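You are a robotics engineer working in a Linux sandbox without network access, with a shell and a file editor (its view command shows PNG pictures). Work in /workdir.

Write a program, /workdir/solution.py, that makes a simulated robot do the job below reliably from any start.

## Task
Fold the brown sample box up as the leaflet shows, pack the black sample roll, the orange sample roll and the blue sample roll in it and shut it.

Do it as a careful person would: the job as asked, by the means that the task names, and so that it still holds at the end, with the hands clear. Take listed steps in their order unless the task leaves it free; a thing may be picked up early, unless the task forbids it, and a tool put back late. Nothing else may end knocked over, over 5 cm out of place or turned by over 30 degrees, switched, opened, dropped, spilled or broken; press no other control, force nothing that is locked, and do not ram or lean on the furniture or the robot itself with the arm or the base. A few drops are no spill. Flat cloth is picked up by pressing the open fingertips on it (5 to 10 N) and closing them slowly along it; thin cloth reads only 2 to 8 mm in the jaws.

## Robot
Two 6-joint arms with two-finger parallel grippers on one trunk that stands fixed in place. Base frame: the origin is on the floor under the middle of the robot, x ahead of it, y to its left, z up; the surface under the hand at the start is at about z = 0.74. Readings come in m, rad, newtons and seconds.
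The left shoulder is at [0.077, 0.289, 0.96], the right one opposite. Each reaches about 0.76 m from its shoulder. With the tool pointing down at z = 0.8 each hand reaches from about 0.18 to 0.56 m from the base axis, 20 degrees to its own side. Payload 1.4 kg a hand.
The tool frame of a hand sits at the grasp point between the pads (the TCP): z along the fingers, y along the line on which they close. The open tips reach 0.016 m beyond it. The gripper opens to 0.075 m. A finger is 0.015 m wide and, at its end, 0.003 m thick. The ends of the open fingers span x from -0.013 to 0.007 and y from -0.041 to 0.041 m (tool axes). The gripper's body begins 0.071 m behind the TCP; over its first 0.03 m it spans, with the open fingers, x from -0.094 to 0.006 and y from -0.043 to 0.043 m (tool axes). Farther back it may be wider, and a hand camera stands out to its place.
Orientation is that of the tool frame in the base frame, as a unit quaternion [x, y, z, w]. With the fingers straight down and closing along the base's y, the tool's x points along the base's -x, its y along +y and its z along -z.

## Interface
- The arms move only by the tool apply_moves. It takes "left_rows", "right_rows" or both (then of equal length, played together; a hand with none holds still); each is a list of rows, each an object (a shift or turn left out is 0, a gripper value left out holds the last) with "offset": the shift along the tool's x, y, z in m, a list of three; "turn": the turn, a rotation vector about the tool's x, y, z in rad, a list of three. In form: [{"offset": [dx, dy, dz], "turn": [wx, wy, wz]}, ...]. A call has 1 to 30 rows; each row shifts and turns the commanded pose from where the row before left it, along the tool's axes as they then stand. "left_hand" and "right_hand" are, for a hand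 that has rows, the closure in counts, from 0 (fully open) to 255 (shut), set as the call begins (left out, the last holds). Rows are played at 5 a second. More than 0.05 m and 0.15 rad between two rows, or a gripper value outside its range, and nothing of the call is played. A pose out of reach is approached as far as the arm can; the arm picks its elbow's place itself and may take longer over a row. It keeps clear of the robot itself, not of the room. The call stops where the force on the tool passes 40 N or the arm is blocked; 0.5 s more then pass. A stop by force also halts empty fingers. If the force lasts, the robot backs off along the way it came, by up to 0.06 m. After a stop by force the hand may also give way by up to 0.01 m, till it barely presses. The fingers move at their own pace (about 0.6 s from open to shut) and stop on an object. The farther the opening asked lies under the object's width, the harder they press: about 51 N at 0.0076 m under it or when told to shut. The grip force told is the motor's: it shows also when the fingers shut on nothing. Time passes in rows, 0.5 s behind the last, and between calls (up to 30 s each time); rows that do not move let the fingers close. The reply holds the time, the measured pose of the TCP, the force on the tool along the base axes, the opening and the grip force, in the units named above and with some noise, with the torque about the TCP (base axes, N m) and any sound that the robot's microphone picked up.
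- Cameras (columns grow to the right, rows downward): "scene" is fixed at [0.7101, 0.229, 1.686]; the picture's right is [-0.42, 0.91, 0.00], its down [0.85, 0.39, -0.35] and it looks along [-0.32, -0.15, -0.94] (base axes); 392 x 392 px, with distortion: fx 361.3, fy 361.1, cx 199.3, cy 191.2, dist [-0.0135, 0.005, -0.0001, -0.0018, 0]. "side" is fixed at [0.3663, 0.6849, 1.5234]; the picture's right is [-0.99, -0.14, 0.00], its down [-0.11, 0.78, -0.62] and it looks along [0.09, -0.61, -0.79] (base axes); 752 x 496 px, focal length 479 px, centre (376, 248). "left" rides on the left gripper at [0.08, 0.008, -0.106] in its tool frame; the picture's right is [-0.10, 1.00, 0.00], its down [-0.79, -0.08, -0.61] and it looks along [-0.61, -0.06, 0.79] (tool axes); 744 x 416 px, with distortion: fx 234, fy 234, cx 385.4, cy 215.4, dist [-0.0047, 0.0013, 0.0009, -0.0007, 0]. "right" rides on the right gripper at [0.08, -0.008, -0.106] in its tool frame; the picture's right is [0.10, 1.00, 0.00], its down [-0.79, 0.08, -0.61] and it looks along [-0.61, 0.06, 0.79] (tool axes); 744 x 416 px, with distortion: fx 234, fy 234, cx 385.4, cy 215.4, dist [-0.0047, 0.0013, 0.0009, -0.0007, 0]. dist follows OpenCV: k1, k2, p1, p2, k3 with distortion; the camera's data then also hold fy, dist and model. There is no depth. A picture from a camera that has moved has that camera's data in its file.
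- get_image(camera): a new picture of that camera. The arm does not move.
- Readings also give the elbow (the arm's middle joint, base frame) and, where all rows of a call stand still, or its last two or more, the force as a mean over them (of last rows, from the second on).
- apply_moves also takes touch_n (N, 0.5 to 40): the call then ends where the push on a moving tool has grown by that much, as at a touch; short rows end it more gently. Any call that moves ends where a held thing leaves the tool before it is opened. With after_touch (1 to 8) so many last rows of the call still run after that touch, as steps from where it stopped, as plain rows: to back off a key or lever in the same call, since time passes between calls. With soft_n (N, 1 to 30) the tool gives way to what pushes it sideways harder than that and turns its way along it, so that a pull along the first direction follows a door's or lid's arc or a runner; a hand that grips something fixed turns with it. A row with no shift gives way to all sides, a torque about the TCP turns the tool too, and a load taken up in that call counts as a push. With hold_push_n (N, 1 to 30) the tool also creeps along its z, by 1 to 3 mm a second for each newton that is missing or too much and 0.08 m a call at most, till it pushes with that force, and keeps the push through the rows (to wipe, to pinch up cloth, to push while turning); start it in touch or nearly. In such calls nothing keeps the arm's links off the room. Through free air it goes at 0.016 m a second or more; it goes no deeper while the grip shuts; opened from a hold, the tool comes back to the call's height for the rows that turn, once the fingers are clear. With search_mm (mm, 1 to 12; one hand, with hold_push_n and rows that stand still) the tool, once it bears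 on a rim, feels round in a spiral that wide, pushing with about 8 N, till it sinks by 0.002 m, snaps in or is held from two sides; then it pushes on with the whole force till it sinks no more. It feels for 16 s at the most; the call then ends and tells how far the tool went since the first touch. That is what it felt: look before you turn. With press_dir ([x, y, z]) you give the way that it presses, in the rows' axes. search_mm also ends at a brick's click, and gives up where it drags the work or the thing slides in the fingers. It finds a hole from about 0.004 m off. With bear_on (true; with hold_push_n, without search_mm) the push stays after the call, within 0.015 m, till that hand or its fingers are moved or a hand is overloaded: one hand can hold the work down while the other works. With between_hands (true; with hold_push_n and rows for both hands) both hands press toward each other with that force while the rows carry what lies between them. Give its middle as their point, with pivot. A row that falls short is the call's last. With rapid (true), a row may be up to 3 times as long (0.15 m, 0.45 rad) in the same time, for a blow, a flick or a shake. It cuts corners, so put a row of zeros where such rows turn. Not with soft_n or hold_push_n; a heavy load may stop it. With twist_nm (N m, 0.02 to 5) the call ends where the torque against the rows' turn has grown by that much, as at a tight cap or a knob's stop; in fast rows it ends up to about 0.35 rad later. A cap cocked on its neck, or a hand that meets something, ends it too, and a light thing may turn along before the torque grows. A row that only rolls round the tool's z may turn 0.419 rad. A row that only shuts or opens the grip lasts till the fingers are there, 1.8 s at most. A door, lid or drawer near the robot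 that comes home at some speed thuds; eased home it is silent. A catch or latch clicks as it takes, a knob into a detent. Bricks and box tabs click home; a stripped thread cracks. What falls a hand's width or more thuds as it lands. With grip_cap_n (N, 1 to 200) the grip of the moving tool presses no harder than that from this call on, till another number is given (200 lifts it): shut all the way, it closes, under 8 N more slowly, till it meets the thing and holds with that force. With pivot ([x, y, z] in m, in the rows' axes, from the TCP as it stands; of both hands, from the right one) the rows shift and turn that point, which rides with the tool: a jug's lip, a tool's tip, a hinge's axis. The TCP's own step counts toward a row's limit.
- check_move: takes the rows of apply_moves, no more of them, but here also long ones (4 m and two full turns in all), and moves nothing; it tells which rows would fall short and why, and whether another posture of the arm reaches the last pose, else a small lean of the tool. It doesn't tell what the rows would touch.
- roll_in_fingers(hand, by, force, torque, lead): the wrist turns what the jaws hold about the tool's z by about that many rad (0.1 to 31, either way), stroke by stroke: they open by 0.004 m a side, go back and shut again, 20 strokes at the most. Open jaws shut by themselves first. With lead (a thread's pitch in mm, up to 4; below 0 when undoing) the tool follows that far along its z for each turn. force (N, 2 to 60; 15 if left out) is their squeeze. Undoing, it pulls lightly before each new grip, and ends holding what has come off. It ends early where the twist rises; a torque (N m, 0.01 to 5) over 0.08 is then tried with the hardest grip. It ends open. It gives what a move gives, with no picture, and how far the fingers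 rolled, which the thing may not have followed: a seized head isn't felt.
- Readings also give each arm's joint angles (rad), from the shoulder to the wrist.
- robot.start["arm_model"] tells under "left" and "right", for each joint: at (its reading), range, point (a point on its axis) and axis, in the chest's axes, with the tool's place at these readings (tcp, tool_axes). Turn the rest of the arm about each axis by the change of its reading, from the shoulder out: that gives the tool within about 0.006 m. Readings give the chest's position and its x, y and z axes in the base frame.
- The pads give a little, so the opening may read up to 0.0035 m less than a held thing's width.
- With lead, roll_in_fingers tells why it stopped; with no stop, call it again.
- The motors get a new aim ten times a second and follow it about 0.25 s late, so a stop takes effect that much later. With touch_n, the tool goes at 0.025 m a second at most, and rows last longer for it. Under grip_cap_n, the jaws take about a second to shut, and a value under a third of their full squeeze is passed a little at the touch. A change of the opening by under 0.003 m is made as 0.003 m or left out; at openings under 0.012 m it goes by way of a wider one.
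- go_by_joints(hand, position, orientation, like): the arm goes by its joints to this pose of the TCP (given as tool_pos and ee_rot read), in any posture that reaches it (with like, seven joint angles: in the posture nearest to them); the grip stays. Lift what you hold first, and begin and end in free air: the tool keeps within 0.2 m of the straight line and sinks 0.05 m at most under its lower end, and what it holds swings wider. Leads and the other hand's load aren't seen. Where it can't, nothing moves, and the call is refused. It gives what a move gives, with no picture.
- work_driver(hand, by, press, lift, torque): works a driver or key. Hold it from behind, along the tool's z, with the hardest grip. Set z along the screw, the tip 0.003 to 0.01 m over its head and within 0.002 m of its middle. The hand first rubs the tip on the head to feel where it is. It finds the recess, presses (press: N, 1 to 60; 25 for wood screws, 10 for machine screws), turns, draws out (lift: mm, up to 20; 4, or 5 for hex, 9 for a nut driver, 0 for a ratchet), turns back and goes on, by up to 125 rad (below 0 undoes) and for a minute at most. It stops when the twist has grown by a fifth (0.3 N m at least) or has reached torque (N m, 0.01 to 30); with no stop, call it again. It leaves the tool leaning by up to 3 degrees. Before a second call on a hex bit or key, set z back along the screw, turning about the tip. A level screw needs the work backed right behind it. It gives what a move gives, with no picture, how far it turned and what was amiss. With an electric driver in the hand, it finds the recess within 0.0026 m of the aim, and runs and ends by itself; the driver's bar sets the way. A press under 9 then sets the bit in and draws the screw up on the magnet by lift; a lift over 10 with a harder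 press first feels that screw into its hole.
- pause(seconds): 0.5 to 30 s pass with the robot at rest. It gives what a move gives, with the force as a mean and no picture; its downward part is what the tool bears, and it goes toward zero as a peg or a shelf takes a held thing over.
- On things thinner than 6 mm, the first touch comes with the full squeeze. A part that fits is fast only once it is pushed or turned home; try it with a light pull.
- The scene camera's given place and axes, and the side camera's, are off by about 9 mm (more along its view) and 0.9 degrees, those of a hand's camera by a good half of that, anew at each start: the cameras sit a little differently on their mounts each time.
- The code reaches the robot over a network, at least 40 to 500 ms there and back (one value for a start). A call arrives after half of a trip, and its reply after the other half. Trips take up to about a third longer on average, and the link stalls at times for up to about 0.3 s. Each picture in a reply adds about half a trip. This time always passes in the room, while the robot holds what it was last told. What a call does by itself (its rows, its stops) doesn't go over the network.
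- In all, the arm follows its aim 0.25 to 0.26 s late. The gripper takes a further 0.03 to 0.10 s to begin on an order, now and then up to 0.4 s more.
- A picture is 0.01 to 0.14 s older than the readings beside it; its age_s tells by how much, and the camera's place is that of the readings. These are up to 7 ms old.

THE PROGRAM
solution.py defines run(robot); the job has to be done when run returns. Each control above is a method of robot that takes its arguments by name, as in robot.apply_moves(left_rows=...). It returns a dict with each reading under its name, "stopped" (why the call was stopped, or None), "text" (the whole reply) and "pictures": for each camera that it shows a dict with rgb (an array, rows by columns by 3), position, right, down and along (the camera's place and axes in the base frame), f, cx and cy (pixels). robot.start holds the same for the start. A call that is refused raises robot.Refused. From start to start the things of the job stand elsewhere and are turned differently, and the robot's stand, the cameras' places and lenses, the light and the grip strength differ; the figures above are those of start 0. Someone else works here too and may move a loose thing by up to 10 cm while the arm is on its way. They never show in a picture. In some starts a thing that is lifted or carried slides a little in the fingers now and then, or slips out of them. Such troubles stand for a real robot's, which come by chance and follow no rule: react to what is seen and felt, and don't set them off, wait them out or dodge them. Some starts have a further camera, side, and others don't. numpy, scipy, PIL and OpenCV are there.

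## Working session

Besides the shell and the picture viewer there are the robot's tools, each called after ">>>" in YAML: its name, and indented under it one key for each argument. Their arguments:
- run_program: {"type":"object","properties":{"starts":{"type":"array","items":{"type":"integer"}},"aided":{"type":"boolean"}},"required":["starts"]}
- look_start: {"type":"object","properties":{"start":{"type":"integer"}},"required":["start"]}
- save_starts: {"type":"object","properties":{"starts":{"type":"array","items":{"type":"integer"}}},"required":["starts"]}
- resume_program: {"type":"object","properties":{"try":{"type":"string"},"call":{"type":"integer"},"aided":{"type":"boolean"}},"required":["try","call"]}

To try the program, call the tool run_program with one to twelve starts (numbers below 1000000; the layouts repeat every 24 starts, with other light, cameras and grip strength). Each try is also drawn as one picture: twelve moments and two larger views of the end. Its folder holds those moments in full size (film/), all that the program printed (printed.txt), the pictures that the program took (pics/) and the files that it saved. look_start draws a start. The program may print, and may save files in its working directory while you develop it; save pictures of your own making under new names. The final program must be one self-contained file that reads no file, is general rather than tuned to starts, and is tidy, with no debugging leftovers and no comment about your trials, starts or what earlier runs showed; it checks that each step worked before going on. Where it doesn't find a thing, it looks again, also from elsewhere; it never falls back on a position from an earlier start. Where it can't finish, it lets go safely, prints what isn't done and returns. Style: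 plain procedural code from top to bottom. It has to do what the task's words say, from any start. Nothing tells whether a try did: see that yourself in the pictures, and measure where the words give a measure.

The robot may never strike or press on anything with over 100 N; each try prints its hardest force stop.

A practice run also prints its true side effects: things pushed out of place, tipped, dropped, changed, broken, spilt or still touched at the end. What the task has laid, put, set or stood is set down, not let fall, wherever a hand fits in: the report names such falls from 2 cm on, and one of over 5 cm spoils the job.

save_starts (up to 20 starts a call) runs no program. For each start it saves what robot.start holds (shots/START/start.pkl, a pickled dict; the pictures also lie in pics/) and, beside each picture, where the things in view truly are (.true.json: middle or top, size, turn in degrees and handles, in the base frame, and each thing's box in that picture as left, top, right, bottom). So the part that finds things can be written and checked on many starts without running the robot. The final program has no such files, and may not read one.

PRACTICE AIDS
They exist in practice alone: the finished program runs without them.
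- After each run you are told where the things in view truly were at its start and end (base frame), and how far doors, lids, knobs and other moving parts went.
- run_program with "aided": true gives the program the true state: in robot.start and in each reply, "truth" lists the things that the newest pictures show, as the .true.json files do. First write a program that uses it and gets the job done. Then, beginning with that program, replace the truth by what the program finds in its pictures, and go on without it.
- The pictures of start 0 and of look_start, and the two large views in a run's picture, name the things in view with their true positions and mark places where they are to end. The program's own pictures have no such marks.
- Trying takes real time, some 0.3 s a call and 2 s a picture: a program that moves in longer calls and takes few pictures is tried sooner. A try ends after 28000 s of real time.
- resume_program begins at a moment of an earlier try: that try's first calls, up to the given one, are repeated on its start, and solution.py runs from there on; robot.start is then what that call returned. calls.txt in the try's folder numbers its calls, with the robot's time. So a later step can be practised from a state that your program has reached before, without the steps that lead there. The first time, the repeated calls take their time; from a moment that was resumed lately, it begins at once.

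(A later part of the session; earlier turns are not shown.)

```bash
cd /workdir; cat src/d_look.py src/i_run.py
```

```text
# ------------------------------------------------------------------ going through free air

def free_way(hand, goal, height, wide):
    """Up, over by the joints and down: the way that leaves most room, and keeps wide of the other arm."""
    start = now.command[hand]
    others = other_arm(hand) + [0, 0, 0, wide]
    card = carried(now.box, surface(now.folds)[::2])

    def raised(pose, to):
        poses = np.array([shift(Z * rise) @ pose for rise in np.linspace(0, max(to - pose[2, 3], 0), 8)])
        return poses[max(np.cumprod(ease(hand, poses) > min(0.1, ease(hand, pose) - 0.01)).sum() - 1, 0)]

    def by_joints(a, b):
        a, b = posture(hand, a)[0], posture(hand, b)[0]
        return [tool_pose(hand, each) for each in np.linspace(a, b, int(np.abs(b - a).max() / 0.12) + 2)]

    def worth(way):
        way = np.array([start, *way, goal])
        gaps = clearance(np.concatenate([way, [blend(a, b, 0.5) for a, b in zip(way, way[1:])]]), opening(hand), card)
        lowest = carried(way[1:-1], TIP)[:, 2].min()
        return (min(ease(hand, way[1:-1], others).min(), 0.4, (lowest - height + 0.06) / 0.05)
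                - 10 * (0.03 - gaps).clip(0).sum() - 0.003 * len(way))

    ways = []
    for rise in (0, 0.05, 0.11, 0.17):
        first, last = raised(start, height + rise), raised(goal, height + rise)
        ways.append(by_joints(first, last))
        for aside in (0.15, 0.3, 0.42):
            hub = posture(hand, shift(0.34, aside * SIGN[hand], max(0.92, height + rise)) @ downward(0))[0]
            hub[5] = (posture(hand, first)[0][5] + posture(hand, last)[0][5]) / 2
            ways.append(by_joints(first, tool_pose(hand, hub)) + by_joints(tool_pose(hand, hub), last))
    return max(ways, key=worth)


def travel(hand, goal, height=0.83):
    for wide, near_enough in ((0.015, 0.025), (0.035, 0.03)):
        move(hand, *free_way(hand, goal, height, wide), goal, step=0.045)
        if hand not in now.astray and np.linalg.norm(reading(hand)[:3, 3] - goal[:3, 3]) < near_enough:
            return
        relax(hand)
    raise Stuck(f'the {hand} hand did not get where it was sent')


def park(hand):
    aside = shift(0.28, 0.38 * SIGN[hand], 0.95) @ downward(0)
    if not np.allclose(now.command[hand], aside):
        travel(hand, aside, 0.88)


# ------------------------------------------------------------------ keeping track of the box

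ANYWHERE = grid(np.arange(0.25, 0.7, 0.015), np.arange(-0.25, 0.45, 0.015), np.arange(-180, 180, 6))
NEAR_BY = grid(np.arange(-0.12, 0.121, 0.01), np.arange(-0.12, 0.121, 0.01), np.arange(-30, 31, 5))
ASKEW = np.array([pose_of(way[:3], Rotation.from_rotvec(way[3:]).as_matrix()) for way in
                  grid([0], (-0.02, 0, 0.02), np.arange(-0.04, 0.041, 0.01), *[np.arange(-0.15, 0.16, 0.05)] * 3)])
CAMERAS = ('scene', 'left', 'right')


def tilt(slant, about):
    """The turn by a slant about a point. A hand's slant is how much more it leans by the readings than in truth."""
    return spin(slant, np.degrees(1), about)


def picture(camera, shot=None):
    """A view, with the camera put where it is known to be and the robot itself marked."""
    view = view_of(camera, shot)
    if camera == 'scene':
        view.pose = now.scene_fix @ view.pose
        hide_arms(view, camera)
    else:
        view.pose = shift(-reading(camera)[:3, :3] @ now.tips[camera]) @ view.pose
        hide_arms(view, camera)
        view.pose = tilt(-now.slant[camera], carried(reading(camera), TIP)) @ view.pose
    return view


def expect(doubt, folds):
    """Note what a move should have made of these folds, and by how many degrees that may be wrong."""
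    now.folds.update(folds)
    now.doubts.update(dict.fromkeys(folds, doubt))


def look(hand, afresh=False):
    """Bring the box's pose and folds up to date by this hand's camera. False if the picture does not show them."""
    now.view, tip, lies_flat = picture(hand), carried(reading(hand), TIP), now.box[2, 2] > 0.99

    def trust(sight):
        jump = carried(sight[0] @ inverse(now.seen[hand]), tip) - tip
        too_far = np.linalg.norm(jump) > (0.06 if afresh else 0.025)
        return sight[-1] - too_far - lies_flat * 12 * max(abs(jump[2]) - 0.012, 0)

    sights = [see_box(now.view, now.seen[hand], now.folds, now.doubts)]
    if afresh and trust(sights[0]) < 0.7 and lies_flat:
        sights += find_boxes(now.view, lying_at(place_of(now.box) + NEAR_BY / 2))
    elif afresh and trust(sights[0]) < 0.7:
        sights += find_boxes(now.view, shift(tip) @ ASKEW @ shift(-tip) @ now.seen[hand], 0.025)
    seen, folds, doubts, _ = best = max(sights, key=trust)
    if trust(best) < 0.5:
        return False
    if lies_flat:
        slant = np.clip(now.slant[hand] + np.cross(Z, seen[:3, 2]), -0.14, 0.14)
        level, now.slant[hand] = tilt(now.slant[hand] - slant, tip), slant
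        seen, now.view.pose = level @ seen, level @ now.view.pose
        now.box = lying_at(place_of(seen))
    now.seen[hand], now.folds = seen, folds
    now.doubts = {panel: min(now.doubts[panel], max(doubts[panel], 2)) for panel in doubts}
    return True


def see_again(hand):
    if not look(hand, afresh=True):
        raise Stuck('the box is not where it should be')


def best_match(view, box, *choices):
    """Of these sets of folds, take on the one that the picture bears out best. Gives its number."""
    sights = [see_box(view, box, {**now.folds, **folds}, {**now.doubts, **dict.fromkeys(folds, 3)}) for folds in choices]
    best = int(np.argmax([sight[-1] for sight in sights]))
    expect(8, {panel: sights[best][1][panel] for panel in choices[best]})
    return best


def survey():
    """With both hands aside, find the box: near its last place, or else anywhere, by any camera."""
    for hand in SIGN:
        park(hand)
    for camera, places in [('scene', place_of(now.box) + NEAR_BY), *[(camera, ANYWHERE) for camera in CAMERAS]]:
        box, folds, _, agrees = find_box(picture(camera), places)
        if agrees > 0.55:
            now.box = lying_at(place_of(box))
            now.folds.update({panel: folds[panel] for panel in folds if now.doubts[panel] > 7})
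            return
    raise Stuck('no camera shows the box')


def depth_in(region):
    return CELL * (ndimage.distance_transform_edt(region) - ndimage.distance_transform_edt(~region))


def align(views):
    """Set the cameras right: the box lies at the mean of the places that they give it. Gives the views that show it."""
    sights = [(view, find_box(view, place_of(now.box) + NEAR_BY / 3)) for view in views]
    sights = [(view, sight[0]) for view, sight in sights if sight[-1] > 0.6]
    if not sights:
        raise Stuck('no camera shows the box clearly')
    places = [place_of(tilt(np.cross(seen[:3, 2], Z) * (view.pose[2, 3] < 1.3), view.pose[:3, 3]) @ seen)
              for view, seen in sights]
    now.scene_fix = shift(*(np.mean(places, 0) - place_of(now.box))[:2], 0)
    now.box = now.scene_fix @ now.box
    for view, seen in sights:
        view.pose = now.box @ inverse(seen) @ view.pose
    return [view for view, _ in sights]


def chart_table(views):
    """Chart how far each spot lies inside the table's edge, and from whatever stands on it but the box and the rolls."""
    green, under = [np.array([sample(view.mat * view.clear, project(view, CELLS - depth * Z)).reshape(MAP_SHAPE) > 0.5
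                              for view in views]) for depth in (0, 0.045)]
    patches = ndimage.label(ndimage.binary_opening(green.any(0), iterations=2))[0]
    bare = patches == np.bincount(patches[patches > 0], minlength=2)[1:].argmax() + 1
    # The table's front face is as green as its top: its edge is where the spot under it still looks green.
    top = bare & (green & under).any(0)
    if not top.any():
        raise Stuck('no camera shows the table')
    table = np.zeros(MAP_SHAPE, np.uint8)
    cv2.fillConvexPoly(table, cv2.convexHull(cv2.findNonZero(np.uint8(top))), 1)
    now.inside = depth_in(table > 0)
    blank = (panel_at(carried(inverse(now.box), CELLS)) < 255).reshape(MAP_SHAPE)
    hidden = np.roll(np.maximum.accumulate(table), 20, 0) * (np.arange(MAP_SHAPE[0])[:, None] >= 20) * ~bare * ~blank > 0
    standing = ndimage.binary_opening(hidden, iterations=8)
    now.apart = depth_in(~ndimage.binary_dilation(standing, np.ones((3, 3)), 3, hidden))


# ------------------------------------------------------------------ where to work

PLACE_RANGES = np.arange(0.315, 0.53, 0.0125), np.arange(-0.045, 0.29, 0.025), np.arange(-40, 56, 5)
PLACES = grid(*PLACE_RANGES)


def room(boxes):
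    """How well the box lies at these poses: firmly on the table, and clear of other things."""
    card = carried(boxes, np.vstack([corners(now.folds), surface(now.folds)[:len(RIM):8]]))
    margins = [(apart(card).min(-1) - 0.005) / 0.02, (on_map(now.inside, carried(boxes, 0.06 * Y)) - 0.035) / 0.03]
    margins += [(np.linalg.norm(card - spot, axis=-1).min(-1) - ROLL_RADIUS - 0.01) / 0.02 for spot in now.rolls.values()]
    return np.min(margins, 0)


def rate(hand, boxes, ways, near=None):
    """For each box pose and each way (a row of tool poses in the box's frame), the ease of its hardest pose."""
    return ease(hand, boxes[..., None, None, :, :] @ ways, near).min(-1)


def rank(ways):
    """The first ways are preferred; a repeated attempt shuffles that."""
    return np.linspace(0, 0.12, len(ways)) + 0.1 * min(now.attempt, 1) * np.sin(now.attempt * np.arange(len(ways)) ** 2 + 1)


def best_way(hand, ways, near=None):
    suits = np.minimum(rate(hand, now.box, ways, near), 0.6) - rank(ways)
    return int(suits.argmax()), suits.max()


def choose(hand, ways, near=None):
    index, suits = best_way(hand, ways, near)
    if suits < -0.4:
        raise Stuck(f'the box lies where the {hand} hand cannot work on it')
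    return ways[index]


def other_arm(hand):
    return arm_balls(OTHER[hand], reading(OTHER[hand]))


def meets(boxes, hand, ways, beside=None):
    """How well box poses meet a need: a hand, its ways (best first), and maybe the other hand's pose meanwhile."""
    near = None if beside is None else arm_balls(OTHER[hand], boxes[..., None, None, :, :] @ beside)
    return (rate(hand, boxes, ways, near) - np.linspace(0, 0.12, len(ways))).max(-1)


def rate_places(*needs):
    """How well each of PLACES, and those around it, meet all the needs."""
    worth = np.minimum(room(lying_at(PLACES)), 0.6)
    for need in needs:
        worth[worth > 0] = np.minimum(worth[worth > 0], meets(lying_at(PLACES[worth > 0]), *need))
    around = ndimage.grey_erosion(worth.reshape([len(each) for each in PLACE_RANGES]),
                                  footprint=ndimage.generate_binary_structure(3, 1))
    return np.where(worth > 0, (worth + around.ravel().clip(0)) / 2, worth)


def detour(places):
    """What it costs to bring the box to these places, and from there back to the middle between the arms."""
    return 0.5 * distance(places, place_of(now.box)) + 0.3 * distance(places, (0.41, 0.07, 5))


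def better_place(*needs):
    """A place that meets the needs, or None if the box may stay where it is."""
    here = min(room(now.box), *[meets(now.box, *need) for need in needs])
    if here < 0.25:
        worth = rate_places(*needs)
        if here < min(0.6 * worth.max(), worth.max()):
            return PLACES[(worth - detour(PLACES)).argmax()]
    return None


# ------------------------------------------------------------------ moving about the box

def command_for(hand, tool, box=None):
    """The pose to ask for, so that the fingers stand at this pose in the box as the hand's own camera saw it."""
    pose = (now.seen[hand] if box is None else box) @ tool
    return tilt(now.slant[hand], carried(pose, TIP)) @ pose


def pushing(hand, tool, force):
    return loaded(hand, command_for(hand, tool), now.seen[hand][:3, :3] @ force)


def in_box(hand):
    return inverse(now.seen[hand]) @ tilt(-now.slant[hand], carried(reading(hand), TIP)) @ reading(hand)


def tip_in_box(hand):
    return carried(in_box(hand), TIP)


def approach(hand, tool, width, height=0.83):
    if abs(opening(hand) - width) > 0.002:
        set_jaws(hand, width, rows=1)
    now.seen[hand] = now.box
    travel(hand, command_for(hand, tool), height)
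    see_again(hand)


def withdraw(hand, rise=0.06):
    move(hand, reading(hand), shift(Z * rise) @ reading(hand))


def overlook(hand, panels, yaws=(0, 30, -30)):
    """Look at these panels from above, with no trust in the angles that they were believed to have."""
    spot = 0.6 * corners(now.folds, panels).mean(0)
    height = max(corners(now.folds)[:, 2].max() + 0.035, 0.125) - spot[2]
    ways = np.array([[tip_at(spot, downward(yaw, pitch)) @ shift(-height / cos(pitch) * Z)]
                     for pitch in (0, 15, 30) for yaw in yaws])
    if now.hold is None:
        park(OTHER[hand])
    expect(12, {panel: now.folds[panel] for panel in panels if panel in now.folds})
    approach(hand, choose(hand, ways, other_arm(hand))[0], 0.075)


def stand(hand, panels, low, high=180):
    """Whether these folds all lie between two angles; if not, they get a second look from elsewhere."""
    slack = 2 * max(now.attempt - 1, 0)
    for yaws in ((0, 30, -30), (-60, 60, -40, 40)):
        overlook(hand, panels, yaws)
        if all(low - slack <= now.folds[panel] <= high + slack for panel in panels):
            return True
    return False


# ------------------------------------------------------------------ the job

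ATTEMPTS = 6


def get_ready(robot):
    """Measure the fingers in their cameras, find the blank and chart the table."""
    now.robot, now.reply = robot, robot.start
    now.command, now.astray = {hand: reading(hand) for hand in SIGN}, set()
    now.cast, now.seen, now.rolls, now.hold, now.clicked, now.attempt, now.lost = {}, {}, {}, None, False, 0, False
    now.folds, now.doubts = dict.fromkeys(NAMES[1:], 0), dict.fromkeys(NAMES[1:], 0.3)
    now.inside, now.apart, now.scene_fix = np.ones(MAP_SHAPE), np.ones(MAP_SHAPE), np.eye(4)
    shots, now.slant = robot.start['pictures'], {hand: np.zeros(3) for hand in SIGN}
    now.tips = {hand: find_tips(hand, view_of(hand, shots[hand])) for hand in SIGN}
    views = [picture(camera, shots[camera]) for camera in CAMERAS]
    now.box = lying_at(place_of(find_box(views[0], ANYWHERE)[0]))
    survey()
    chart_table(align(views + [picture(camera) for camera in CAMERAS]))
    now.doubts = dict.fromkeys(NAMES[1:], 1.5)


def let_all_go():
    """Set down what is held, open the jaws and draw the hands back; the lower one, which holds the box, goes last."""
    now.hold = None
    if holds_roll('right'):
        drop = carried(reading('right'), TIP)[2] - TABLE - 0.008
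        move('right', reading('right'), shift(-drop * Z) @ reading('right'), step=0.008)
    for hand in sorted(SIGN, key=lambda hand: -carried(reading(hand), TIP)[2]):
        move(hand, reading(hand))
        if reading(hand)[2, 3] < 0.94:
            set_jaws(hand, 0.075 if opening(hand) > 0.004 else 0.025, rows=4)
            move(hand, reading(hand) @ BACK, shift(0.03 * Z) @ reading(hand) @ BACK, step=0.015)


def carry_out(words, panels, action, check):
    """Do one step and check it. After a mishap: let go, look at everything anew and try again."""
    for now.attempt in range(ATTEMPTS):
        try:
            if now.lost:
                let_all_go()
                expect(15, {panel: now.folds[panel] for panel in panels})
                survey()
                now.lost = False
                if check():
                    return
            action()
            if check():
                return
            print(f'To {words} did not work at once.')
        except (Stuck, now.robot.Refused) as trouble:
            print(f'Trouble when trying to {words}: {trouble}')
            now.lost = True
    raise Stuck(f'I could not {words}')


def fold_pack_and_shut():
    carry_out('find the rolls', (), lambda: [locate_roll(roll) for roll in ROLLS], lambda: len(now.rolls) == len(ROLLS))
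    carry_out('move the rolls out of the way', (), clear_rolls, rolls_are_clear)
    carry_out('fold the side walls up', (), fold_sides, lambda: now.folds['right side'] > 35 and stand('left', SIDES, *SIDES_UP))
    carry_out('fold the back ears in', BACK_EARS, lambda: fold_ears('left', BACK_EARS, 150, 82),
              lambda: stand('right', BACK_EARS, 82))
    carry_out('fold the front ears in', FRONT_EARS, lambda: fold_ears('right', FRONT_EARS, 144, 78),
              lambda: stand('left', FRONT_EARS, 78))
    carry_out('raise the front wall', STRIP, tip_box, lambda: stand('right', STRIP[:1], 20))
    carry_out('roll the inner wall over', STRIP, roll_front_wall_over, front_wall_holds)
    carry_out('raise the back wall', LID, raise_back_wall, lambda: lid_is_up(35))
    carry_out("fold the lid's wings in", LID + WINGS, fold_wings, lambda: stand('left', WINGS, WINGS_IN))
    carry_out("fold the lid's flap in", (*LID, 'lid flap'), fold_flap, lambda: stand('left', ['lid flap'], *FLAP_REST))
    carry_out('stand the lid up', LID, bend_lid_up, lambda: lid_is_up(48))
    for roll, slot in zip(ROLLS, SLOTS):
        carry_out(f'pack the {roll} roll', (), lambda: pack(roll, slot), lambda: is_packed(roll))
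    carry_out('shut the lid', LID, shut_lid, lid_is_shut)


def run(robot):
    try:
        get_ready(robot)
        fold_pack_and_shut()
    except Stuck as why:
        print(f'The job is not done: {why}, nor any step after that.')
    for _ in range(2):
        try:
            if now.lost or now.hold is not None:
                let_all_go()
            for hand in SIGN:
                park(hand)
            return
        except (Stuck, robot.Refused):
            now.lost = True
```

```bash
cd /workdir; cat src/e_fold.py
```

```text
# ------------------------------------------------------------------ sliding the blank

SIDES, WINGS = ('right side', 'left side'), ('right lid wing', 'left lid wing')
BACK_EARS, FRONT_EARS = ('left back ear', 'right back ear'), ('left front ear', 'right front ear')

# Spots on the blank's edge, with the heading into the card.
# The last is on its face, for when something stands too near.
EDGES = [*[(u * su, v, 90 + 90 * su) for su in (1, -1)
           for u, v in ((.077, -.157), (.119, -.1), (.12, -.035), (.12, .035), (.119, .1), (.107, .18), (.107, .25), (.066, .305))],
         *[(u, v, inward) for u in (-.04, .04) for v, inward in ((-.172, 90), (.3175, -90))], (-.02, .065, 180)]
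MIDDLE, SPREAD = np.array([0, 0.07, 0]), 0.13


def slid(spot, way):
    """The blank's poses, centimetre by centimetre, as a fingertip pushes it this way at a spot of its edge."""
    turn = np.cross(spot - MIDDLE, way) / SPREAD ** 2
    time = 0.01 / np.linalg.norm(way + np.cross(turn, spot - MIDDLE))
    step = shift(time * way) @ spin(turn, np.degrees(time), MIDDLE)
    return np.array([np.linalg.matrix_power(step, count) for count in range(13)])


def edge_tools(u, v, inward):
    """Shut fingers on the table beside the edge, with a steep side of theirs to it."""
    return [tip_at((u, v, 0) - 0.003 * heading(inward), spin(heading(inward - 90), lean) @ downward(inward + yaw, pitch))
            for yaw, pitch, lean in ((90, 0, 0), (-90, 0, 0), (90, 20, 0), (-90, 20, 0), (90, -15, 0), (-90, -15, 0),
                                     (135, 15, 0), (-135, 15, 0), (90, 10, -20), (-90, 10, -20), (180, 12, 0), (180, 28, 0),
                                     (0, 25, 0))]


def best_push(goals, worth, misses):
    """The push that brings the blank nearest to a goal: its edge, the hand, its first poses, and the blank's poses."""
    pushes = [(u, v, inward, aside) for u, v, inward in EDGES for aside in (0, 18, -18)]
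    boxes = now.box @ np.array([slid(np.array([u, v, 0]), heading(inward + aside)) for u, v, inward, aside in pushes])
    tools = np.array([edge_tools(*push[:3]) for push in pushes])
    outside = np.array([shift(-0.022 * heading(push[2])) for push in pushes])[:, None] @ tools
    starts = np.stack([shift(0.05 * Z) @ outside, shift(-0.004 * Z) @ outside, shift(-0.004 * Z) @ tools], 2)
    short = (distance(place_of(boxes)[..., None, :], goals) - 0.1 * worth).min(-1) + 0.001 * np.arange(boxes.shape[1])
    short += 0.04 * np.repeat(misses, 3)[:, None]
    short[-3:] += 0.06
    free = room(boxes) > min(room(now.box) - 0.05, 0.2)
    costs = []
    for hand in SIGN:
        suits = np.minimum(ease(hand, boxes[:, :, None] @ starts[:, None, :, 2]), ease(hand, now.box @ starts).min(-1)[:, None])
        suits = np.minimum.accumulate(suits * free[..., None], 1).clip(0, 0.5)
        costs.append((short[..., None] - 0.02 * suits + 0.03 * rank(tools[0]) + (suits < 0.15))[:, 2:])
    hand, push, count, tool = np.unravel_index(np.argmin(costs), np.shape(costs))
    if np.min(costs) > 0.9:
        raise Stuck('the blank lies where I cannot push it')
    return push // 3, list(SIGN)[hand], starts[push, tool], inverse(now.box) @ boxes[push, :count + 3]


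def drag_tips(hand, tools, press):
    """Lead the fingertips along the table, and make up for what friction holds them back."""
    move(hand, *[pushing(hand, tool, -press * Z) for tool in tools], step=0.012)
    for _ in range(3):
        short = (carried(command_for(hand, tools[-1]), TIP) - carried(reading(hand), TIP)) * [1, 1, 0]
        if np.linalg.norm(short) > 0.004:
            move(hand, shift(short) @ now.command[hand], step=0.012)


def push_blank(hand, starts, slides):
    """Bring the fingertips up against the edge, then push. Whether the blank went along."""
    above, outside, tool = starts
    park(OTHER[hand])
    approach(hand, above, 0)
    settle(hand, command_for(hand, shift(0.016 * Z) @ outside), 4)
    look(hand)
    press = 10 if panel_at(carried(outside, TIP)) < 255 else 4
    drag_tips(hand, [outside, tool], press)
    drag_tips(hand, slides @ tool, press)
    before, aim = place_of(now.box), place_of(now.box @ slides[-1])
    now.box, now.seen[hand] = now.box @ slides[-1], now.seen[hand] @ slides[-1]
    withdraw(hand, 0.07)
    if not look(hand, afresh=True):
        survey()
    return distance(place_of(now.box), aim) < 0.7 * distance(before, aim)


def slide_blank_for(*needs):
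    """Push the flat blank by its edges till it lies in the middle between the arms, where it suits the needs."""
    def central(places):
        return np.minimum((0.15 - places[..., 1]) / 0.1, (48 - places[..., 2]) / 30)

    worth = np.minimum(rate_places(*needs), central(PLACES))
    goals, misses = worth > 0.6 * worth.max(), np.zeros(len(EDGES))
    if not goals.any():
        raise Stuck('the table has no room to fold the blank')
    for pushes in range(10):
        here = min(room(now.box), central(place_of(now.box)), *[meets(now.box, *need) for need in needs])
        if here > min(0.25, 0.6 * worth.max()) - 0.02 * pushes:
            return
        edge, *push = best_push(PLACES[goals], worth[goals], misses)
        misses[edge] += not push_blank(*push)
    raise Stuck('the blank does not slide to where I can fold it')


# ------------------------------------------------------------------ holding the card down

def hold_ways(u, v, headings):
    """Ways to stand the shut fingers on a spot of the card, leaning out toward one of the headings."""
    tools = np.array([tip_at((u, v, CARD), leaning(yaw, toward, lean))
                      for toward in headings for lean in (20, 30, 10) for yaw in range(0, 360, 30)])
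    return np.stack([shift(Z * z) @ tools for z in (0, 0.06, -0.015)], 1)


def clear_of(ways, gaps, enough):
    """The ways whose gap is wide enough, or else those that come nearest to it."""
    return ways[gaps >= min(enough, gaps.max() - 0.001)]


def floor_holds(v):
    ways = hold_ways(0, v, 90 * np.sign(v) + np.array([0, 30, -30]))
    return clear_of(ways, clearance(ways[:, 0], 0, surface(now.folds, BACK_EARS + FRONT_EARS)), 0.005)


def hold_down(hand, ways, work, force):
    """Press the card on the table, clear of the poses at which the other hand will work."""
    tool, above, _ = choose(hand, ways, arm_balls(OTHER[hand], now.box @ work).reshape(-1, 4))
    park(OTHER[hand])
    approach(hand, above, 0)
    settle(hand, command_for(hand, shift(0.012 * Z) @ tool))
    move(hand, pushing(hand, tool, force * Z), pushing(hand, tool, force), step=0.012)


# ------------------------------------------------------------------ holding card by its faces

BACK = shift(-0.045 * Z)
OVERBENT, SLACK = 148, 15
CARRYING = [(slant, v) for slant in (0, 20, -20) for v in (0.03, -0.03)]


def grips_on(spot, headings):
    """Tool poses in the flat blank, with the fingertips at a spot and the card between the pads."""
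    return np.array([tip_at((*spot, CARD / 2), pose_of((0, 0, 0), np.c_[np.cross(up, heading(h)), up, heading(h)]))
                     for h in headings for up in (Z, -Z)])


def grip_held(hand, panel):
    held = inverse(frame(panel, now.folds)) @ in_box(hand)
    return grips_on(carried(held, TIP)[:2], [np.degrees(np.arctan2(held[1, 2], held[0, 2]))])[int(held[2, 1] < 0)]


def rest_after(panel, angle):
    """Where a crease springs back to when it has been bent to this angle."""
    return np.clip(now.folds[panel], 0.61 * angle - 2, 1.39 * angle + 9)


def turning(panel, grips, first, last):
    """For each grip: backed off, at the panel, turning it from first to last, back to its rest, and backed off."""
    rest = rest_after(panel, last)
    angles = (*np.linspace(first, last, 6), (last + rest) / 2, rest)
    tools = np.array([frame(panel, {**now.folds, panel: angle}) for angle in angles]) @ grips[:, None]
    entry = tools[:, :1].copy()
    entry[..., :3, 3] += carried(frame(panel, now.folds) @ grips[:, None], TIP) - carried(entry, TIP)
    return np.concatenate([entry @ BACK, entry, tools, tools[:, -1:] @ BACK], 1)


def take(hand, panel, tool, width=0.03, look_from=0.0):
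    """Bring the open jaws over a panel, following it if it is seen elsewhere, and shut them on it."""
    grip = inverse(frame(panel, now.folds)) @ tool
    approach(hand, shift(look_from * Z) @ tool @ BACK, width)
    settle(hand, command_for(hand, frame(panel, now.folds) @ grip @ shift(-0.03 * Z)))
    look(hand)
    tool = frame(panel, now.folds) @ grip
    correct(hand, command_for(hand, tool), 6)
    if (inverse(tool) @ in_box(hand))[2, 3] < -0.012:
        raise Stuck('the fingers do not get over the card')
    shut_on_card(hand)


def shut_on_card(hand):
    set_jaws(hand, 0, 60, 4)
    if opening(hand) < 0.001:
        raise Stuck('the fingers shut on nothing')


def let_go(hand, tool, width=0.025):
    set_jaws(hand, width)
    move(hand, command_for(hand, tool @ BACK))
    look(hand)


def overbend(hand, way, seconds, most, bent=None):
    """Lead a held panel along its way, keep it a while at the farthest, and bring it back to its rest."""
    move(hand, *[command_for(hand, tool) for tool in way[2:-3]])
    if bent:
        expect(6, bent)
        look(hand)
    correct(hand, command_for(hand, way[-4]), most)
    wait(seconds)
    move(hand, *[command_for(hand, tool) for tool in way[-3:-1]])


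def carry_for(hand, tool, *needs):
    """With the box held at this tool pose, bring it to the best place for what comes next."""
    start = place_of(now.box)
    worth = rate_places(*needs)
    places = PLACES[worth > 0]
    boxes = lying_at(start + np.array([0.33, 0.67, 1])[:, None, None] * (places - start))
    holdable = rate(hand, boxes, np.array([[tool, tool @ BACK]]))[..., 0].min(0)
    worth = np.minimum(worth[worth > 0], 2 * holdable) - detour(places)
    if len(places) and holdable[worth.argmax()] > 0:
        boxes = boxes[:, worth.argmax()]
        seen = boxes @ inverse(now.box) @ now.seen[hand]
        move(hand, *[command_for(hand, tool, box) for box in (*(shift(0.003 * Z) @ seen), seen[-1])], step=0.02, turn_step=0.1)
        now.box, now.seen[hand] = boxes[-1], seen[-1]


def wall_grips(slants, angles=None):
    """Grips on the standing side walls, with room for the fingers beside ears that are folded in."""
    highest = max(now.folds[side] for side in SIDES)
    angles = angles or {side: np.clip(now.folds[side], 72, 90) for side in SIDES if now.folds[side] > min(highest - 1, 50)}
    tools = np.array([frame(side, angles) @ grip for slant, v in slants for su, side in zip((1, -1), SIDES) if side in angles
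                      for grip in grips_on((0.099 * su, v), [90 + 90 * su + su * slant])])
    ears = surface(now.folds, ['lid', 'lid flap', *WINGS, *[ear for ear in BACK_EARS + FRONT_EARS if now.folds[ear] > 40]])
    return clear_of(tools, clearance(tools @ shift(0.008 * Z), 0.03, ears), 0.004)


def side_at(tool):
    return SIDES[int(tool[0, 3] < 0)]


def move_box_for(*needs):
    """Take the box by a side wall and set it where it suits the needs."""
    for _ in range(3):
        place = better_place(*needs)
        if place is None:
            break
        tools = wall_grips(CARRYING)
        ways, boxes = np.stack([tools, tools @ BACK], 1), lying_at(np.linspace(place_of(now.box), place, 5))
        worth = {hand: np.minimum.accumulate(rate(hand, boxes, ways)).clip(0, 0.5).sum(0) - rank(ways) for hand in SIGN}
        hand = max(SIGN, key=lambda hand: worth[hand].max())
        tool = tools[worth[hand].argmax()]
        park(OTHER[hand])
        take(hand, side_at(tool), tool)
        carry_for(hand, tool, *needs)
        let_go(hand, tool, 0.03)


# ------------------------------------------------------------------ the side walls

WIDE = 0.034
SIDES_UP, SIDES_SQUARE = (82, 93), 84.5
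HEAVES = [(lean, yaw, pitch) for lean in (20, 12) for yaw, pitch in ((-90, 12), (-90, 0), (-90, 24), (90, -12), (90, -24))]
NUDGE, HEAVE = np.array([0, 4, 10, 16, 22, 28]), np.array([3.5, 8, 15, 25, 35, 45, 55, 64])
FAR_EDGE = np.array([0.1198, 0.02, 0.0005])


def heaved(angle):
    """The blank, turned up about the crease of its left side wall."""
    return inverse(frame('left side', {'left side': angle}))


def edge_pad(angle, yaw, lean, pitch, up=0.0):
    """Open jaws, leant out over the right side wall; the outer pad meets its cut edge, so far up from the tip."""
    return tip_at(carried(heaved(angle), FAR_EDGE), spin(Y, lean) @ downward(yaw, pitch), TIP - up * Z - Y * sin(yaw) * WIDE / 2)


def under_edge(angle, lean, yaw, pitch):
    return edge_pad(angle, yaw, lean, pitch, np.interp(angle, (4, 50), (0.012, 0.017)))


def heave_ways():
    """Above the edge; pressing on it while the blank is nudged up; under it while the blank is heaved up."""
    return np.array([[shift(0.02, 0, 0.07) @ edge_pad(0, yaw, lean, pitch),
                      *[edge_pad(angle, yaw, 12 - 0.3 * angle, pitch) for angle in NUDGE],
                      *[under_edge(angle, lean, yaw, pitch) for angle in HEAVE]] for lean, yaw, pitch in HEAVES])


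def clamp_ways():
    ways = hold_ways(-0.094, -0.03, (-135, -110, -160))
    lifted = np.vstack([carried(heaved(angle), surface({}, ['floor', 'front wall', 'inner wall'])) for angle in (35, 70)])
    return clear_of(ways, clearance(ways[:, 0], 0, lifted), 0.004)


def see_lift(above):
    """By how many degrees the clamped blank stands off the table. Its edge is from now on where it is seen."""
    travel('left', command_for('left', above), 0.8)
    view, flat = picture('left'), now.seen['left']
    seen, _, _, agrees = max([see_box(view, flat @ heaved(angle), {**now.folds, 'left side': angle}, now.doubts)
                              for angle in (2, 10, 20)], key=lambda sight: sight[-1])
    if agrees < 0.5:
        raise Stuck('the blank is not where it should be')
    edge = carried(seen, FAR_EDGE)
    lift = np.degrees(np.arcsin(np.clip((edge[2] - flat[2, 3]) / 0.2, 0, 1)))
    flat = lying_at(place_of(seen))
    now.seen['left'] = shift(edge - carried(flat @ heaved(lift), FAR_EDGE)) @ flat
    return lift


def nudge_blank(tools):
    """Friction on the cut edge lifts the blank far enough for the crease to keep it a little off the table."""
    settle('left', command_for('left', shift(0.01, 0, 0.008) @ tools[0]))
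    look('left')
    move('left', *[pushing('left', tools[0], force) for force in (-4 * Z, -7 * X - 3 * Z)], step=0.012)
    up = [pushing('left', tool, heaved(angle)[:3, :3] @ (Z - 7 * X)) for tool, angle in zip(tools, NUDGE)]
    move('left', *up, step=0.025)
    move('left', *up[:1:-1], command_for('left', shift(0.025 * X) @ tools[2]), step=0.02)


def heave_edge(lift, *lean_yaw_pitch):
    """Get the pad under the raised edge, push it far up and shut the jaws on it. False if it has slipped off."""
    angles = [max(lift, HEAVE[0]), *HEAVE[HEAVE > max(lift, HEAVE[0]) + 2]]
    tools = [under_edge(angle, *lean_yaw_pitch) for angle in angles]
    move('left', command_for('left', shift(0.02, 0, 0.006) @ tools[0]))
    move('left', pushing('left', shift(0.016 * X) @ tools[0], -2 * Z), step=0.012)
    for tool, angle in zip(tools, angles):
        push = heaved(angle)[:3, :3] @ (Z - np.interp(angle, (30, 55), (6, 2)) * X)
        move('left', pushing('left', tool, push), step=0.015)
    set_jaws('left', 0, 60, 4)
    return opening('left') > 0.001


def heave_blank():
    """Clamp the left side wall and heave the blank up by its other edge, which ends between the left fingers."""
    ways = heave_ways()
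    slide_blank_for(('left', ways[:, ::2]), ('right', clamp_ways()))
    index = best_way('left', ways)[0]
    above, nudges = ways[index, 0], ways[index, 1:1 + len(NUDGE)]
    park('right')
    approach('left', above, WIDE)
    hold_down('right', clamp_ways(), ways[index], -20 * Z + 3 * X)
    for _ in range(3):
        lift = see_lift(above)
        if lift < 4:
            nudge_blank(nudges)
            lift = see_lift(above)
        if heave_edge(lift, *HEAVES[index]):
            break
        move('left', command_for('left', shift(0.06 * Z) @ above), **jaws('left', WIDE))
    else:
        raise Stuck("the blank's edge slips off the finger")
    expect(15, {'left side': 35, 'right side': 20})
    _, yaw, pitch = HEAVES[index]
    grip = grips_on((0.103, 0.02), [180 - pitch * sin(yaw)])[int(yaw < 0)]
    lower = [command_for('left', heaved(angle) @ frame('right side', {'right side': fold}) @ grip)
             for angle, fold in ((68, 8), (40, 38), (20, 60), (0, 82))]
    move('left', lower[0])
    wait(15)
    move('left', lower[1])
    move('right', reading('right'), command_for('right', shift(-0.01, -0.03, 0.06) @ in_box('right')))
    park('right')
    move('left', *lower[2:])
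    expect(10, {'left side': 35, 'right side': 80})
    see_again('left')


def side_grips(side):
    su = np.sign(PANELS[side][1][0])
    return np.vstack([grips_on((0.102 * su, v), [90 + 90 * su + slant])
                      for slant in (0, 15, -15, 30, -30) for v in (0, -0.04)])


def side_takes(side):
    return turning(side, side_grips(side), min(now.folds[side] + SLACK, 90), 90)[:, [0, 1, 4, 7]]


def fold_held_side(side, last):
    """Bend a side wall far past square, or back if it leans in; the table keeps the floor from following."""
    way = turning(side, grip_held('left', side)[None], 90, last)[0]
    carry_for('left', way[2], ('left', way[None, 2:]))
    overbend('left', shift(-0.002 * Z) @ way, 20 if last > 90 else 0.5, 4)
    expect(5, {side: 88})
    expect(12, {ear: -18 for ear in BACK_EARS + FRONT_EARS if PANELS[ear][0] == side})
    other_is_up = min(now.folds[each] for each in SIDES) > 70
    carry_for('left', way[-2], *(ear_needs('left', BACK_EARS) if other_is_up else
                                 [('left', side_takes(min(SIDES, key=now.folds.get)))]))
    let_go('left', way[-2])


def fold_side(side):
    last = 58 if now.folds[side] > 90 else OVERBENT + 2 * now.attempt
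    move_box_for(('left', side_takes(side)))
    takes, turns = side_takes(side), turning(side, side_grips(side), 90, last)[:, [2, 5, 7]]
    suits = np.minimum(rate('left', now.box, takes), 0.4) - rank(takes)
    for i in np.argsort(-suits)[:6]:
        suits[i] += 1 + min(rate_places(('left', turns[i:i + 1])).max(), 0.4)
    park('right')
    take('left', side, takes[suits.argmax(), 1])
    move('left', *[command_for('left', tool) for tool in takes[suits.argmax(), 2:]])
    expect(6, {side: 88})
    see_again('left')
    fold_held_side(side, last)


def fold_sides():
    crooked = [side for side in SIDES if not SIDES_UP[0] <= now.folds[side] <= SIDES_UP[1]]
    if now.folds['right side'] < 35:
        heave_blank()
        fold_held_side('right side', OVERBENT)
        crooked = ['left side']
    for side in crooked:
        fold_side(side)


def square_sides():
    """A side wall that leans out lets the front wall overshoot. Held a while past square, it stands straighter."""
    for side in [side for side in SIDES if now.folds[side] < SIDES_SQUARE]:
        tools = wall_grips(CARRYING, {side: min(93 + 1.5 * (SIDES_SQUARE - now.folds[side]), 100)})
        ways = np.stack([tools, tools @ BACK], 1)
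        hand = max(SIGN, key=lambda hand: best_way(hand, ways)[1])
        tool = choose(hand, ways)[0]
        park(OTHER[hand])
        take(hand, side, tool)
        move(hand, pushing(hand, tool, -4 * Z))
        wait(15)
        expect(4, {side: 87})
        let_go(hand, tool, 0.03)


# ------------------------------------------------------------------ the ears

def ear_ways(ear, first, last):
    su, sv = np.sign(PANELS[ear][1])
    grips = grips_on((0.099 * su, 0.113 * sv), 90 + 90 * su + su * sv * np.array([12, 0, 24, -10]))
    ways = turning(ear, grips, first, last)
    return clear_of(ways, clearance(ways[:, -4], CARD, surface(now.folds, [PANELS[ear][0]])), 0.002)


def ear_needs(hand, ears):
    return [*[(hand, ear_ways(ear, -8, OVERBENT)[:, [2, 4, 6, 7]]) for ear in ears],
            (OTHER[hand], floor_holds(-0.108 * SIGN[hand]))]


def best_ear_way(hand, ear, aim, near=None):
    """The best way to turn an ear, and how far it leads: to the aim, or as far as the wrist can in one go."""
    for last in (aim, 125, 100, 75):
        ways = ear_ways(ear, now.folds[ear] + SLACK, last)
        index, suits = best_way(hand, ways, near)
        if suits > 0.05:
            break
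    return ways[index], last


def fold_ears(hand, ears, aim, enough):
    """One hand presses the floor on the table; the other takes each ear from above and turns it far in."""
    ears = [ear for ear in ears if now.folds[ear] < enough]
    if not ears:
        return
    aim += 2 * now.attempt
    move_box_for(*ear_needs(hand, ears))
    work = np.vstack([best_ear_way(hand, ear, aim)[0] for ear in ears])
    hold_down(OTHER[hand], floor_holds(-0.108 * SIGN[hand]), work, -18 * Z)
    for ear in ears:
        for _ in range(2):
            way, last = best_ear_way(hand, ear, aim, other_arm(hand))
            rest = rest_after(ear, last)
            take(hand, ear, way[1])
            overbend(hand, way, 15 if last == aim else 0.5, 8, {ear: last})
            expect(8, {ear: rest})
            let_go(hand, way[-2])
            if last == aim:
                break
    withdraw(hand, 0.02)
    park(hand)
    withdraw(OTHER[hand])
```

```bash
cd /workdir; cat src/a_arm.py; cat mk; ls runs | tail -14
```

```text
"""Fold a mailer box from its flat blank, pack three rolls in it and shut it."""
from types import SimpleNamespace

import cv2
import numpy as np
from scipy import ndimage
from scipy.spatial.transform import Rotation

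TABLE = 0.74
X, Y, Z = np.eye(3)
TIP = np.array([0, 0, 0.016])
SIGN = {'left': 1, 'right': -1}
OTHER = {'left': 'right', 'right': 'left'}

now = SimpleNamespace()


class Stuck(Exception):
    """A step of the job cannot be done."""


# ------------------------------------------------------------------ poses, as 4 x 4 matrices

def sin(degrees):
    return np.sin(np.radians(degrees))


def cos(degrees):
    return np.cos(np.radians(degrees))


def heading(degrees):
    return np.array([cos(degrees), sin(degrees), 0])


def pose_of(position, axes=np.eye(3)):
    pose = np.eye(4)
    pose[:3, :3], pose[:3, 3] = axes, position
    return pose


def shift(x, y=None, z=None):
    return pose_of(x if y is None else (x, y, z))


def spin(axis, degrees, about=(0, 0, 0)):
    axes = Rotation.from_rotvec(np.radians(degrees) * np.asarray(axis)).as_matrix()
    return pose_of(about - axes @ about, axes)


def inverse(pose):
    return np.linalg.inv(pose)


def carried(pose, points):
    """Points given in a pose's frame, in the outer frame. The pose may be an array of poses."""
    points = np.asarray(points, float)
    place = pose[..., :3, 3] if points.ndim == 1 else pose[..., None, :3, 3]
    return points @ np.swapaxes(pose[..., :3, :3], -1, -2) + place


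def turn_between(a, b):
    return Rotation.from_matrix(b[:3, :3] @ a[:3, :3].T).as_rotvec()


def blend(a, b, part):
    axes = Rotation.from_rotvec(turn_between(a, b) * part).as_matrix() @ a[:3, :3]
    return pose_of(a[:3, 3] + (b[:3, 3] - a[:3, 3]) * part, axes)


def lying_at(places):
    """Poses flat on the table at these places, which are x, y and yaw."""
    places = np.asarray(places, float)
    poses, yaw = np.tile(np.eye(4), (*places.shape[:-1], 1, 1)), places[..., 2]
    poses[..., 0, 0], poses[..., 0, 1], poses[..., 1, 0], poses[..., 1, 1] = cos(yaw), -sin(yaw), sin(yaw), cos(yaw)
    poses[..., :2, 3], poses[..., 2, 3] = places[..., :2], TABLE
    return poses


def place_of(pose):
    return np.stack([pose[..., 0, 3], pose[..., 1, 3], np.degrees(np.arctan2(pose[..., 1, 0], pose[..., 0, 0]))], -1)


def distance(places, place):
    way = places - place
    return np.hypot(way[..., 0], way[..., 1]) + 0.003 * np.abs(way[..., 2])


def grid(*ranges):
    return np.stack(np.meshgrid(*ranges, indexing='ij'), -1).reshape(-1, len(ranges))


def downward(yaw, pitch=0, roll=0):
    """Fingers down, camera looking along yaw. Pitch leads the tips away from the camera, roll to the tool's +y."""
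    return spin(Z, yaw) @ spin(X, roll) @ spin(Y, 180 - pitch)


def leaning(yaw, toward, lean):
    """Fingers down, then the wrist leant toward a heading."""
    return spin(heading(toward + 90), lean) @ downward(yaw)


def tip_at(point, turn, tip=TIP):
    return shift(point) @ turn @ shift(-np.asarray(tip))


# ------------------------------------------------------------------ charts of the table

CELL, MAP_SHAPE, MAP_CORNER = 0.005, (170, 280), np.array([0.05, -0.6])
CELLS = grid(*[MAP_CORNER[i] + CELL * np.arange(MAP_SHAPE[i]) for i in (0, 1)], [TABLE])


def on_map(chart, points):
    cells = np.clip((points[..., :2] - MAP_CORNER) / CELL + 0.5, 0, np.subtract(MAP_SHAPE, 1)).astype(int)
    return chart[cells[..., 0], cells[..., 1]]


def apart(points):
    """How far points are from what stands at the back of the table, which leans away from the robot."""
    return on_map(now.apart, points - 0.36 * X * (points[..., 2:] - TABLE))


# ------------------------------------------------------------------ the arms' reach

JOINT_LOW = np.array([-2.583, -1.536, 0.035, -1.536, 0.035, -2.059])
JOINT_HIGH = np.array([3.019, 2.059, 3.054, 1.536, 3.107, 2.059])
JOINT_STIFFNESS = np.array([80, 80, 80, 10, 10, 10])
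UPPER_ARM, FOREARM, FOREARM_BEND, WRIST_LINK = 0.264, np.hypot(0.245, 0.06), np.arctan2(0.06, 0.245), 0.074
WRIST = np.array([-0.044, 0, -0.1663])
HULL = np.array([(x, y, z) for x in (-0.094, 0.006) for y in (-0.043, 0.043) for z in (-0.071, -0.101)]
                + [(0.095, y, -0.094) for y in (-0.02, 0.02)] + [(-0.052, y, -0.032) for y in (-0.013, 0.013)])
HAND_BALLS = np.array([(0, 0, 0), (-0.02, 0, -0.04), (-0.07, 0, -0.085), (-0.02, 0, -0.085), (0.08, 0, -0.106),
                       (-0.044, 0, -0.13), WRIST])
BALL_SIZES = np.array([0.02, 0.04, 0.05, 0.05, 0.03, 0.05, 0.06, 0.055, 0.05, 0.06])


def arm_base(hand):
    return np.array([0.06, 0.3 * SIGN[hand], 0.96])


def posture(hand, pose):
    """Joint angles for tool poses, the length of arm to spare, and the middles of balls that cover the arm."""
    wrist = carried(pose, WRIST) - arm_base(hand)
    swing = np.arctan2(wrist[..., 1], wrist[..., 0])
    out = np.stack([np.cos(swing), np.sin(swing), 0 * swing], -1)
    axes = pose[..., :3, :3] * [-1, 1, -1]
    along = np.einsum('...i,...ij->...j', out, axes)
    across = np.einsum('...i,...ij->...j', np.cross(Z, out), axes)
    lean = np.arctan2(along[..., 2], axes[..., 2, 2])
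    far = np.hypot(wrist[..., 0], wrist[..., 1]) - 0.02 + WRIST_LINK * np.sin(lean)
    high = wrist[..., 2] + WRIST_LINK * np.cos(lean)
    span = np.hypot(far, high)
    corner = (UPPER_ARM ** 2 + span ** 2 - FOREARM ** 2) / (2 * UPPER_ARM * span)
    shoulder = np.arctan2(far, high) - np.arccos(np.clip(corner, -1, 1))
    elbow_far, elbow_high = UPPER_ARM * np.sin(shoulder), UPPER_ARM * np.cos(shoulder)
    slope = np.arctan2(elbow_high - high, far - elbow_far) + FOREARM_BEND
    sign = SIGN[hand]
    angles = np.stack([-sign * swing, shoulder, slope - shoulder + np.pi / 2, lean - slope + np.pi / 2,
                       np.pi / 2 - sign * np.arcsin(np.clip(across[..., 2], -1, 1)),
                       sign * np.arctan2(across[..., 0], across[..., 1])], -1)
    elbow = arm_base(hand) + out * (elbow_far[..., None] + 0.02) + Z * elbow_high[..., None]
    knuckle = arm_base(hand) + out * (far[..., None] + 0.02) + Z * high[..., None]
    balls = np.concatenate([carried(pose, HAND_BALLS), np.stack([knuckle, (knuckle + elbow) / 2, elbow], -2)], -2)
    return angles, UPPER_ARM + FOREARM - span, balls


def tool_pose(hand, angles):
    swing, shoulder, elbow, lean, side, roll = np.degrees(angles)
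    sign = SIGN[hand]
    return (shift(arm_base(hand)) @ spin(Z, -sign * swing) @ shift(0.02, 0, 0) @ spin(Y, shoulder)
            @ shift(0, 0, UPPER_ARM) @ spin(Y, elbow - 90) @ shift(0.245, 0, 0.06) @ spin(Y, lean - 90)
            @ shift(0, 0, -WRIST_LINK) @ spin(X, sign * (side - 90)) @ spin(Z, sign * roll) @ spin(Y, 180)
            @ shift(-WRIST))


def ease(hand, pose, balls_near=None):
    """How easily the arm stands at these poses: 1 with room all round, under 0 not at all."""
    angles, spare, balls = posture(hand, pose)
    hull, wrist, tip = [carried(pose, part) for part in (HULL, WRIST, TIP)]
    chest = np.minimum(np.maximum(hull[..., 0] - 0.195, hull[..., 2] - 0.95).min(-1),
                       np.maximum(wrist[..., 0] - 0.215, wrist[..., 2] - 0.975))
    lowest = np.minimum(hull[..., 2].min(-1), wrist[..., 2] - 0.07)
    margins = [(np.minimum(angles - JOINT_LOW, JOINT_HIGH - angles).min(-1) - 0.05) / 0.3, (spare - 0.004) / 0.04,
               chest / 0.04, (lowest - TABLE - 0.003) / 0.02, (apart(balls[..., :7, :]) - BALL_SIZES[:7]).min(-1) / 0.02,
               np.where(tip[..., 2] < TABLE, (on_map(now.inside, tip) - 0.02) / 0.02, 1)]
    if balls_near is not None:
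        margins.append(gap_between(balls, balls_near) / 0.03)
    return np.minimum(np.min(margins, 0), 1)


def gap_between(balls, others):
    """Least gap between an arm's balls and others, which are rows of x, y, z and size."""
    between = np.linalg.norm(balls[..., None, :] - others[..., None, :, :3], axis=-1)
    return (between - BALL_SIZES[:, None] - others[..., None, :, 3]).min((-1, -2))


def arm_balls(hand, poses):
    balls = posture(hand, poses)[2]
    return np.concatenate([balls, 0 * balls[..., :1] + BALL_SIZES[:, None]], -1)


def clearance(tools, width, points):
    """Least gap between the gripper, at each of these poses, and the points."""
    x, y, z = np.moveaxis(carried(inverse(tools), points), -1, 0)
    y, up = np.abs(y) - width / 2, TIP[2] - z
    back = 0.0025 + np.maximum(0.18 * up, 0.43 * up - 0.0075)
    finger = np.max([x - 0.007, (-0.005 - up - x) * 0.7, -0.052 - x, -y, y - back, -up, up - 0.09], 0)
    body = np.max([x - 0.008, -0.094 - x, y + width / 2 - 0.045, 0.083 - up], 0)
    camera = np.max([x - 0.1, -x, y + width / 2 - 0.025, 0.1 - up, up - 0.15], 0)
    return np.min([finger, body, camera], 0).min(-1)


def give(hand, pose, point=TIP):
    """Each joint's turn for each newton with which a point of the tool pushes."""
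    angles = posture(hand, pose)[0]
    here = carried(tool_pose(hand, angles), point)
    levers = np.array([carried(tool_pose(hand, angles + nudge), point) - here for nudge in np.eye(6) * 1e-6]) / 1e-6
    return levers / JOINT_STIFFNESS[:, None]


def loaded(hand, pose, force, point=TIP):
    """The command under which the soft arm, standing at pose, pushes with this force."""
    return tool_pose(hand, posture(hand, pose)[0] + give(hand, pose, point) @ force)


# ------------------------------------------------------------------ moving

def reading(hand):
    axes = Rotation.from_quat(now.reply[hand + '_ee_rot']).as_matrix()
    return pose_of(now.reply[hand + '_tool_pos'], axes)


def opening(hand):
    return now.reply[hand + '_opening']


def rows_to(start, goal, step, turn_step):
    turn = start[:3, :3].T @ turn_between(start, goal)
    way = goal[:3, 3] - start[:3, 3]
    count = int(np.ceil(max(np.linalg.norm(way) / step, np.linalg.norm(turn) / turn_step, 1e-6)))
    return [{'offset': (way @ blend(start, goal, i / count)[:3, :3] / count).tolist(),
             'turn': (turn / count).tolist()} for i in range(count)]


def within_reach(hand, pose):
    angles, spare, _ = posture(hand, pose)
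    return min(np.minimum(angles - JOINT_LOW, JOINT_HIGH - angles).min() - 0.02, 10 * spare - 0.01)


def relax(hand):
    """Make the pose at which the tool stands its command. Beside the other arm that has to wait."""
    now.command[hand] = reading(hand)
    try:
        now.reply = now.robot.go_by_joints(hand=hand, position=list(now.reply[hand + '_tool_pos']),
                                           orientation=list(now.reply[hand + '_ee_rot']),
                                           like=list(now.reply[hand + '_joint angles']))
        now.astray.discard(hand)
    except now.robot.Refused:
        now.astray.add(hand)


def play(hand, rows, **options):
    """Play rows. False if they led out of reach; Stuck if the robot stopped them."""
    now.reply = now.robot.apply_moves(**{hand + '_rows': rows}, **options)
    now.clicked |= 'click' in now.reply['text']
    if now.reply['stopped']:
        now.command, now.astray = {each: reading(each) for each in SIGN}, set()
        raise Stuck(now.reply['stopped'])
    if 'out of reach' in now.reply['text']:
        relax(hand)
        return False
    return True


def move(hand, *poses, step=0.03, turn_step=0.14, **options):
    """Lead the command through these poses, as far as they are within reach."""
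    rows, least = [], min(within_reach(hand, now.command[hand]) - 0.01, 0)
    for pose in poses:
        if within_reach(hand, pose) < least:
            break
        rows += rows_to(now.command[hand], pose, step, turn_step)
        now.command[hand] = pose
    for first in range(0, len(rows), 30):
        if not play(hand, rows[first:first + 30], **options):
            break


def jaws(hand, width, squeeze=200):
    return {hand + '_hand': int(np.clip(round(255 * (1 - width / 0.075)), 0, 255)), 'grip_cap_n': squeeze}


def set_jaws(hand, width, squeeze=200, rows=2):
    play(hand, [{'offset': [0, 0, 0]}] * rows, **jaws(hand, width, squeeze))


def wait(seconds):
    now.reply = now.robot.pause(seconds=seconds)


def trailed(hand, pose, most):
    """The command that should bring the tool to pose if it goes on trailing as now, under a load of most newtons."""
    lag = posture(hand, now.command[hand])[0] - posture(hand, reading(hand))[0]
    force = np.linalg.lstsq(give(hand, pose) * JOINT_STIFFNESS[:, None], lag * JOINT_STIFFNESS, rcond=None)[0]
    return tool_pose(hand, posture(hand, pose)[0] + lag * most / max(np.linalg.norm(force), most))


def correct(hand, pose, most=12, times=2):
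    for _ in range(times):
        read = reading(hand)
        if np.linalg.norm(pose[:3, 3] - read[:3, 3]) > 0.0012 or np.linalg.norm(turn_between(read, pose)) > 0.015:
            move(hand, trailed(hand, pose, most), step=0.015)


def settle(hand, pose, most=12):
    move(hand, pose, step=0.018)
    correct(hand, pose, most)
#!/usr/bin/env python3
# ./mk EXP [RUN[:START] STEP]   (EXP: - = overlay only, final = no overlay)
import sys,glob,base64,pickle
src=''.join(open(f).read() for f in sorted(glob.glob('/workdir/src/[a-y]_*.py')))
st=''
if len(sys.argv)>2:
    a=sys.argv[2].split(':'); d=glob.glob(f'/workdir/runs/{int(a[0]):03d}_'+('start'+a[1] if a[1:] else '*'))[0]; S=pickle.load(open(f'{d}/state_{sys.argv[3]}.pkl','rb'))
    st=base64.b64encode(pickle.dumps(S)).decode(); print('resume',d.split('/')[-1],S[0])
if sys.argv[1]!='final':
    src+='\nSTATE=%r\n'%st+open('/workdir/src/z_dev.py').read()
    if sys.argv[1]!='-': src+=open(f'/workdir/exp/{sys.argv[1]}.py').read()
compile(src,'s','exec'); open('/workdir/solution.py','w').write(src)
071_start69
071_start71
072_start73
072_start76
072_start78
072_start81
072_start84
072_start85
072_start86
072_start87
072_start89
072_start90
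072_start91
072_start94
```

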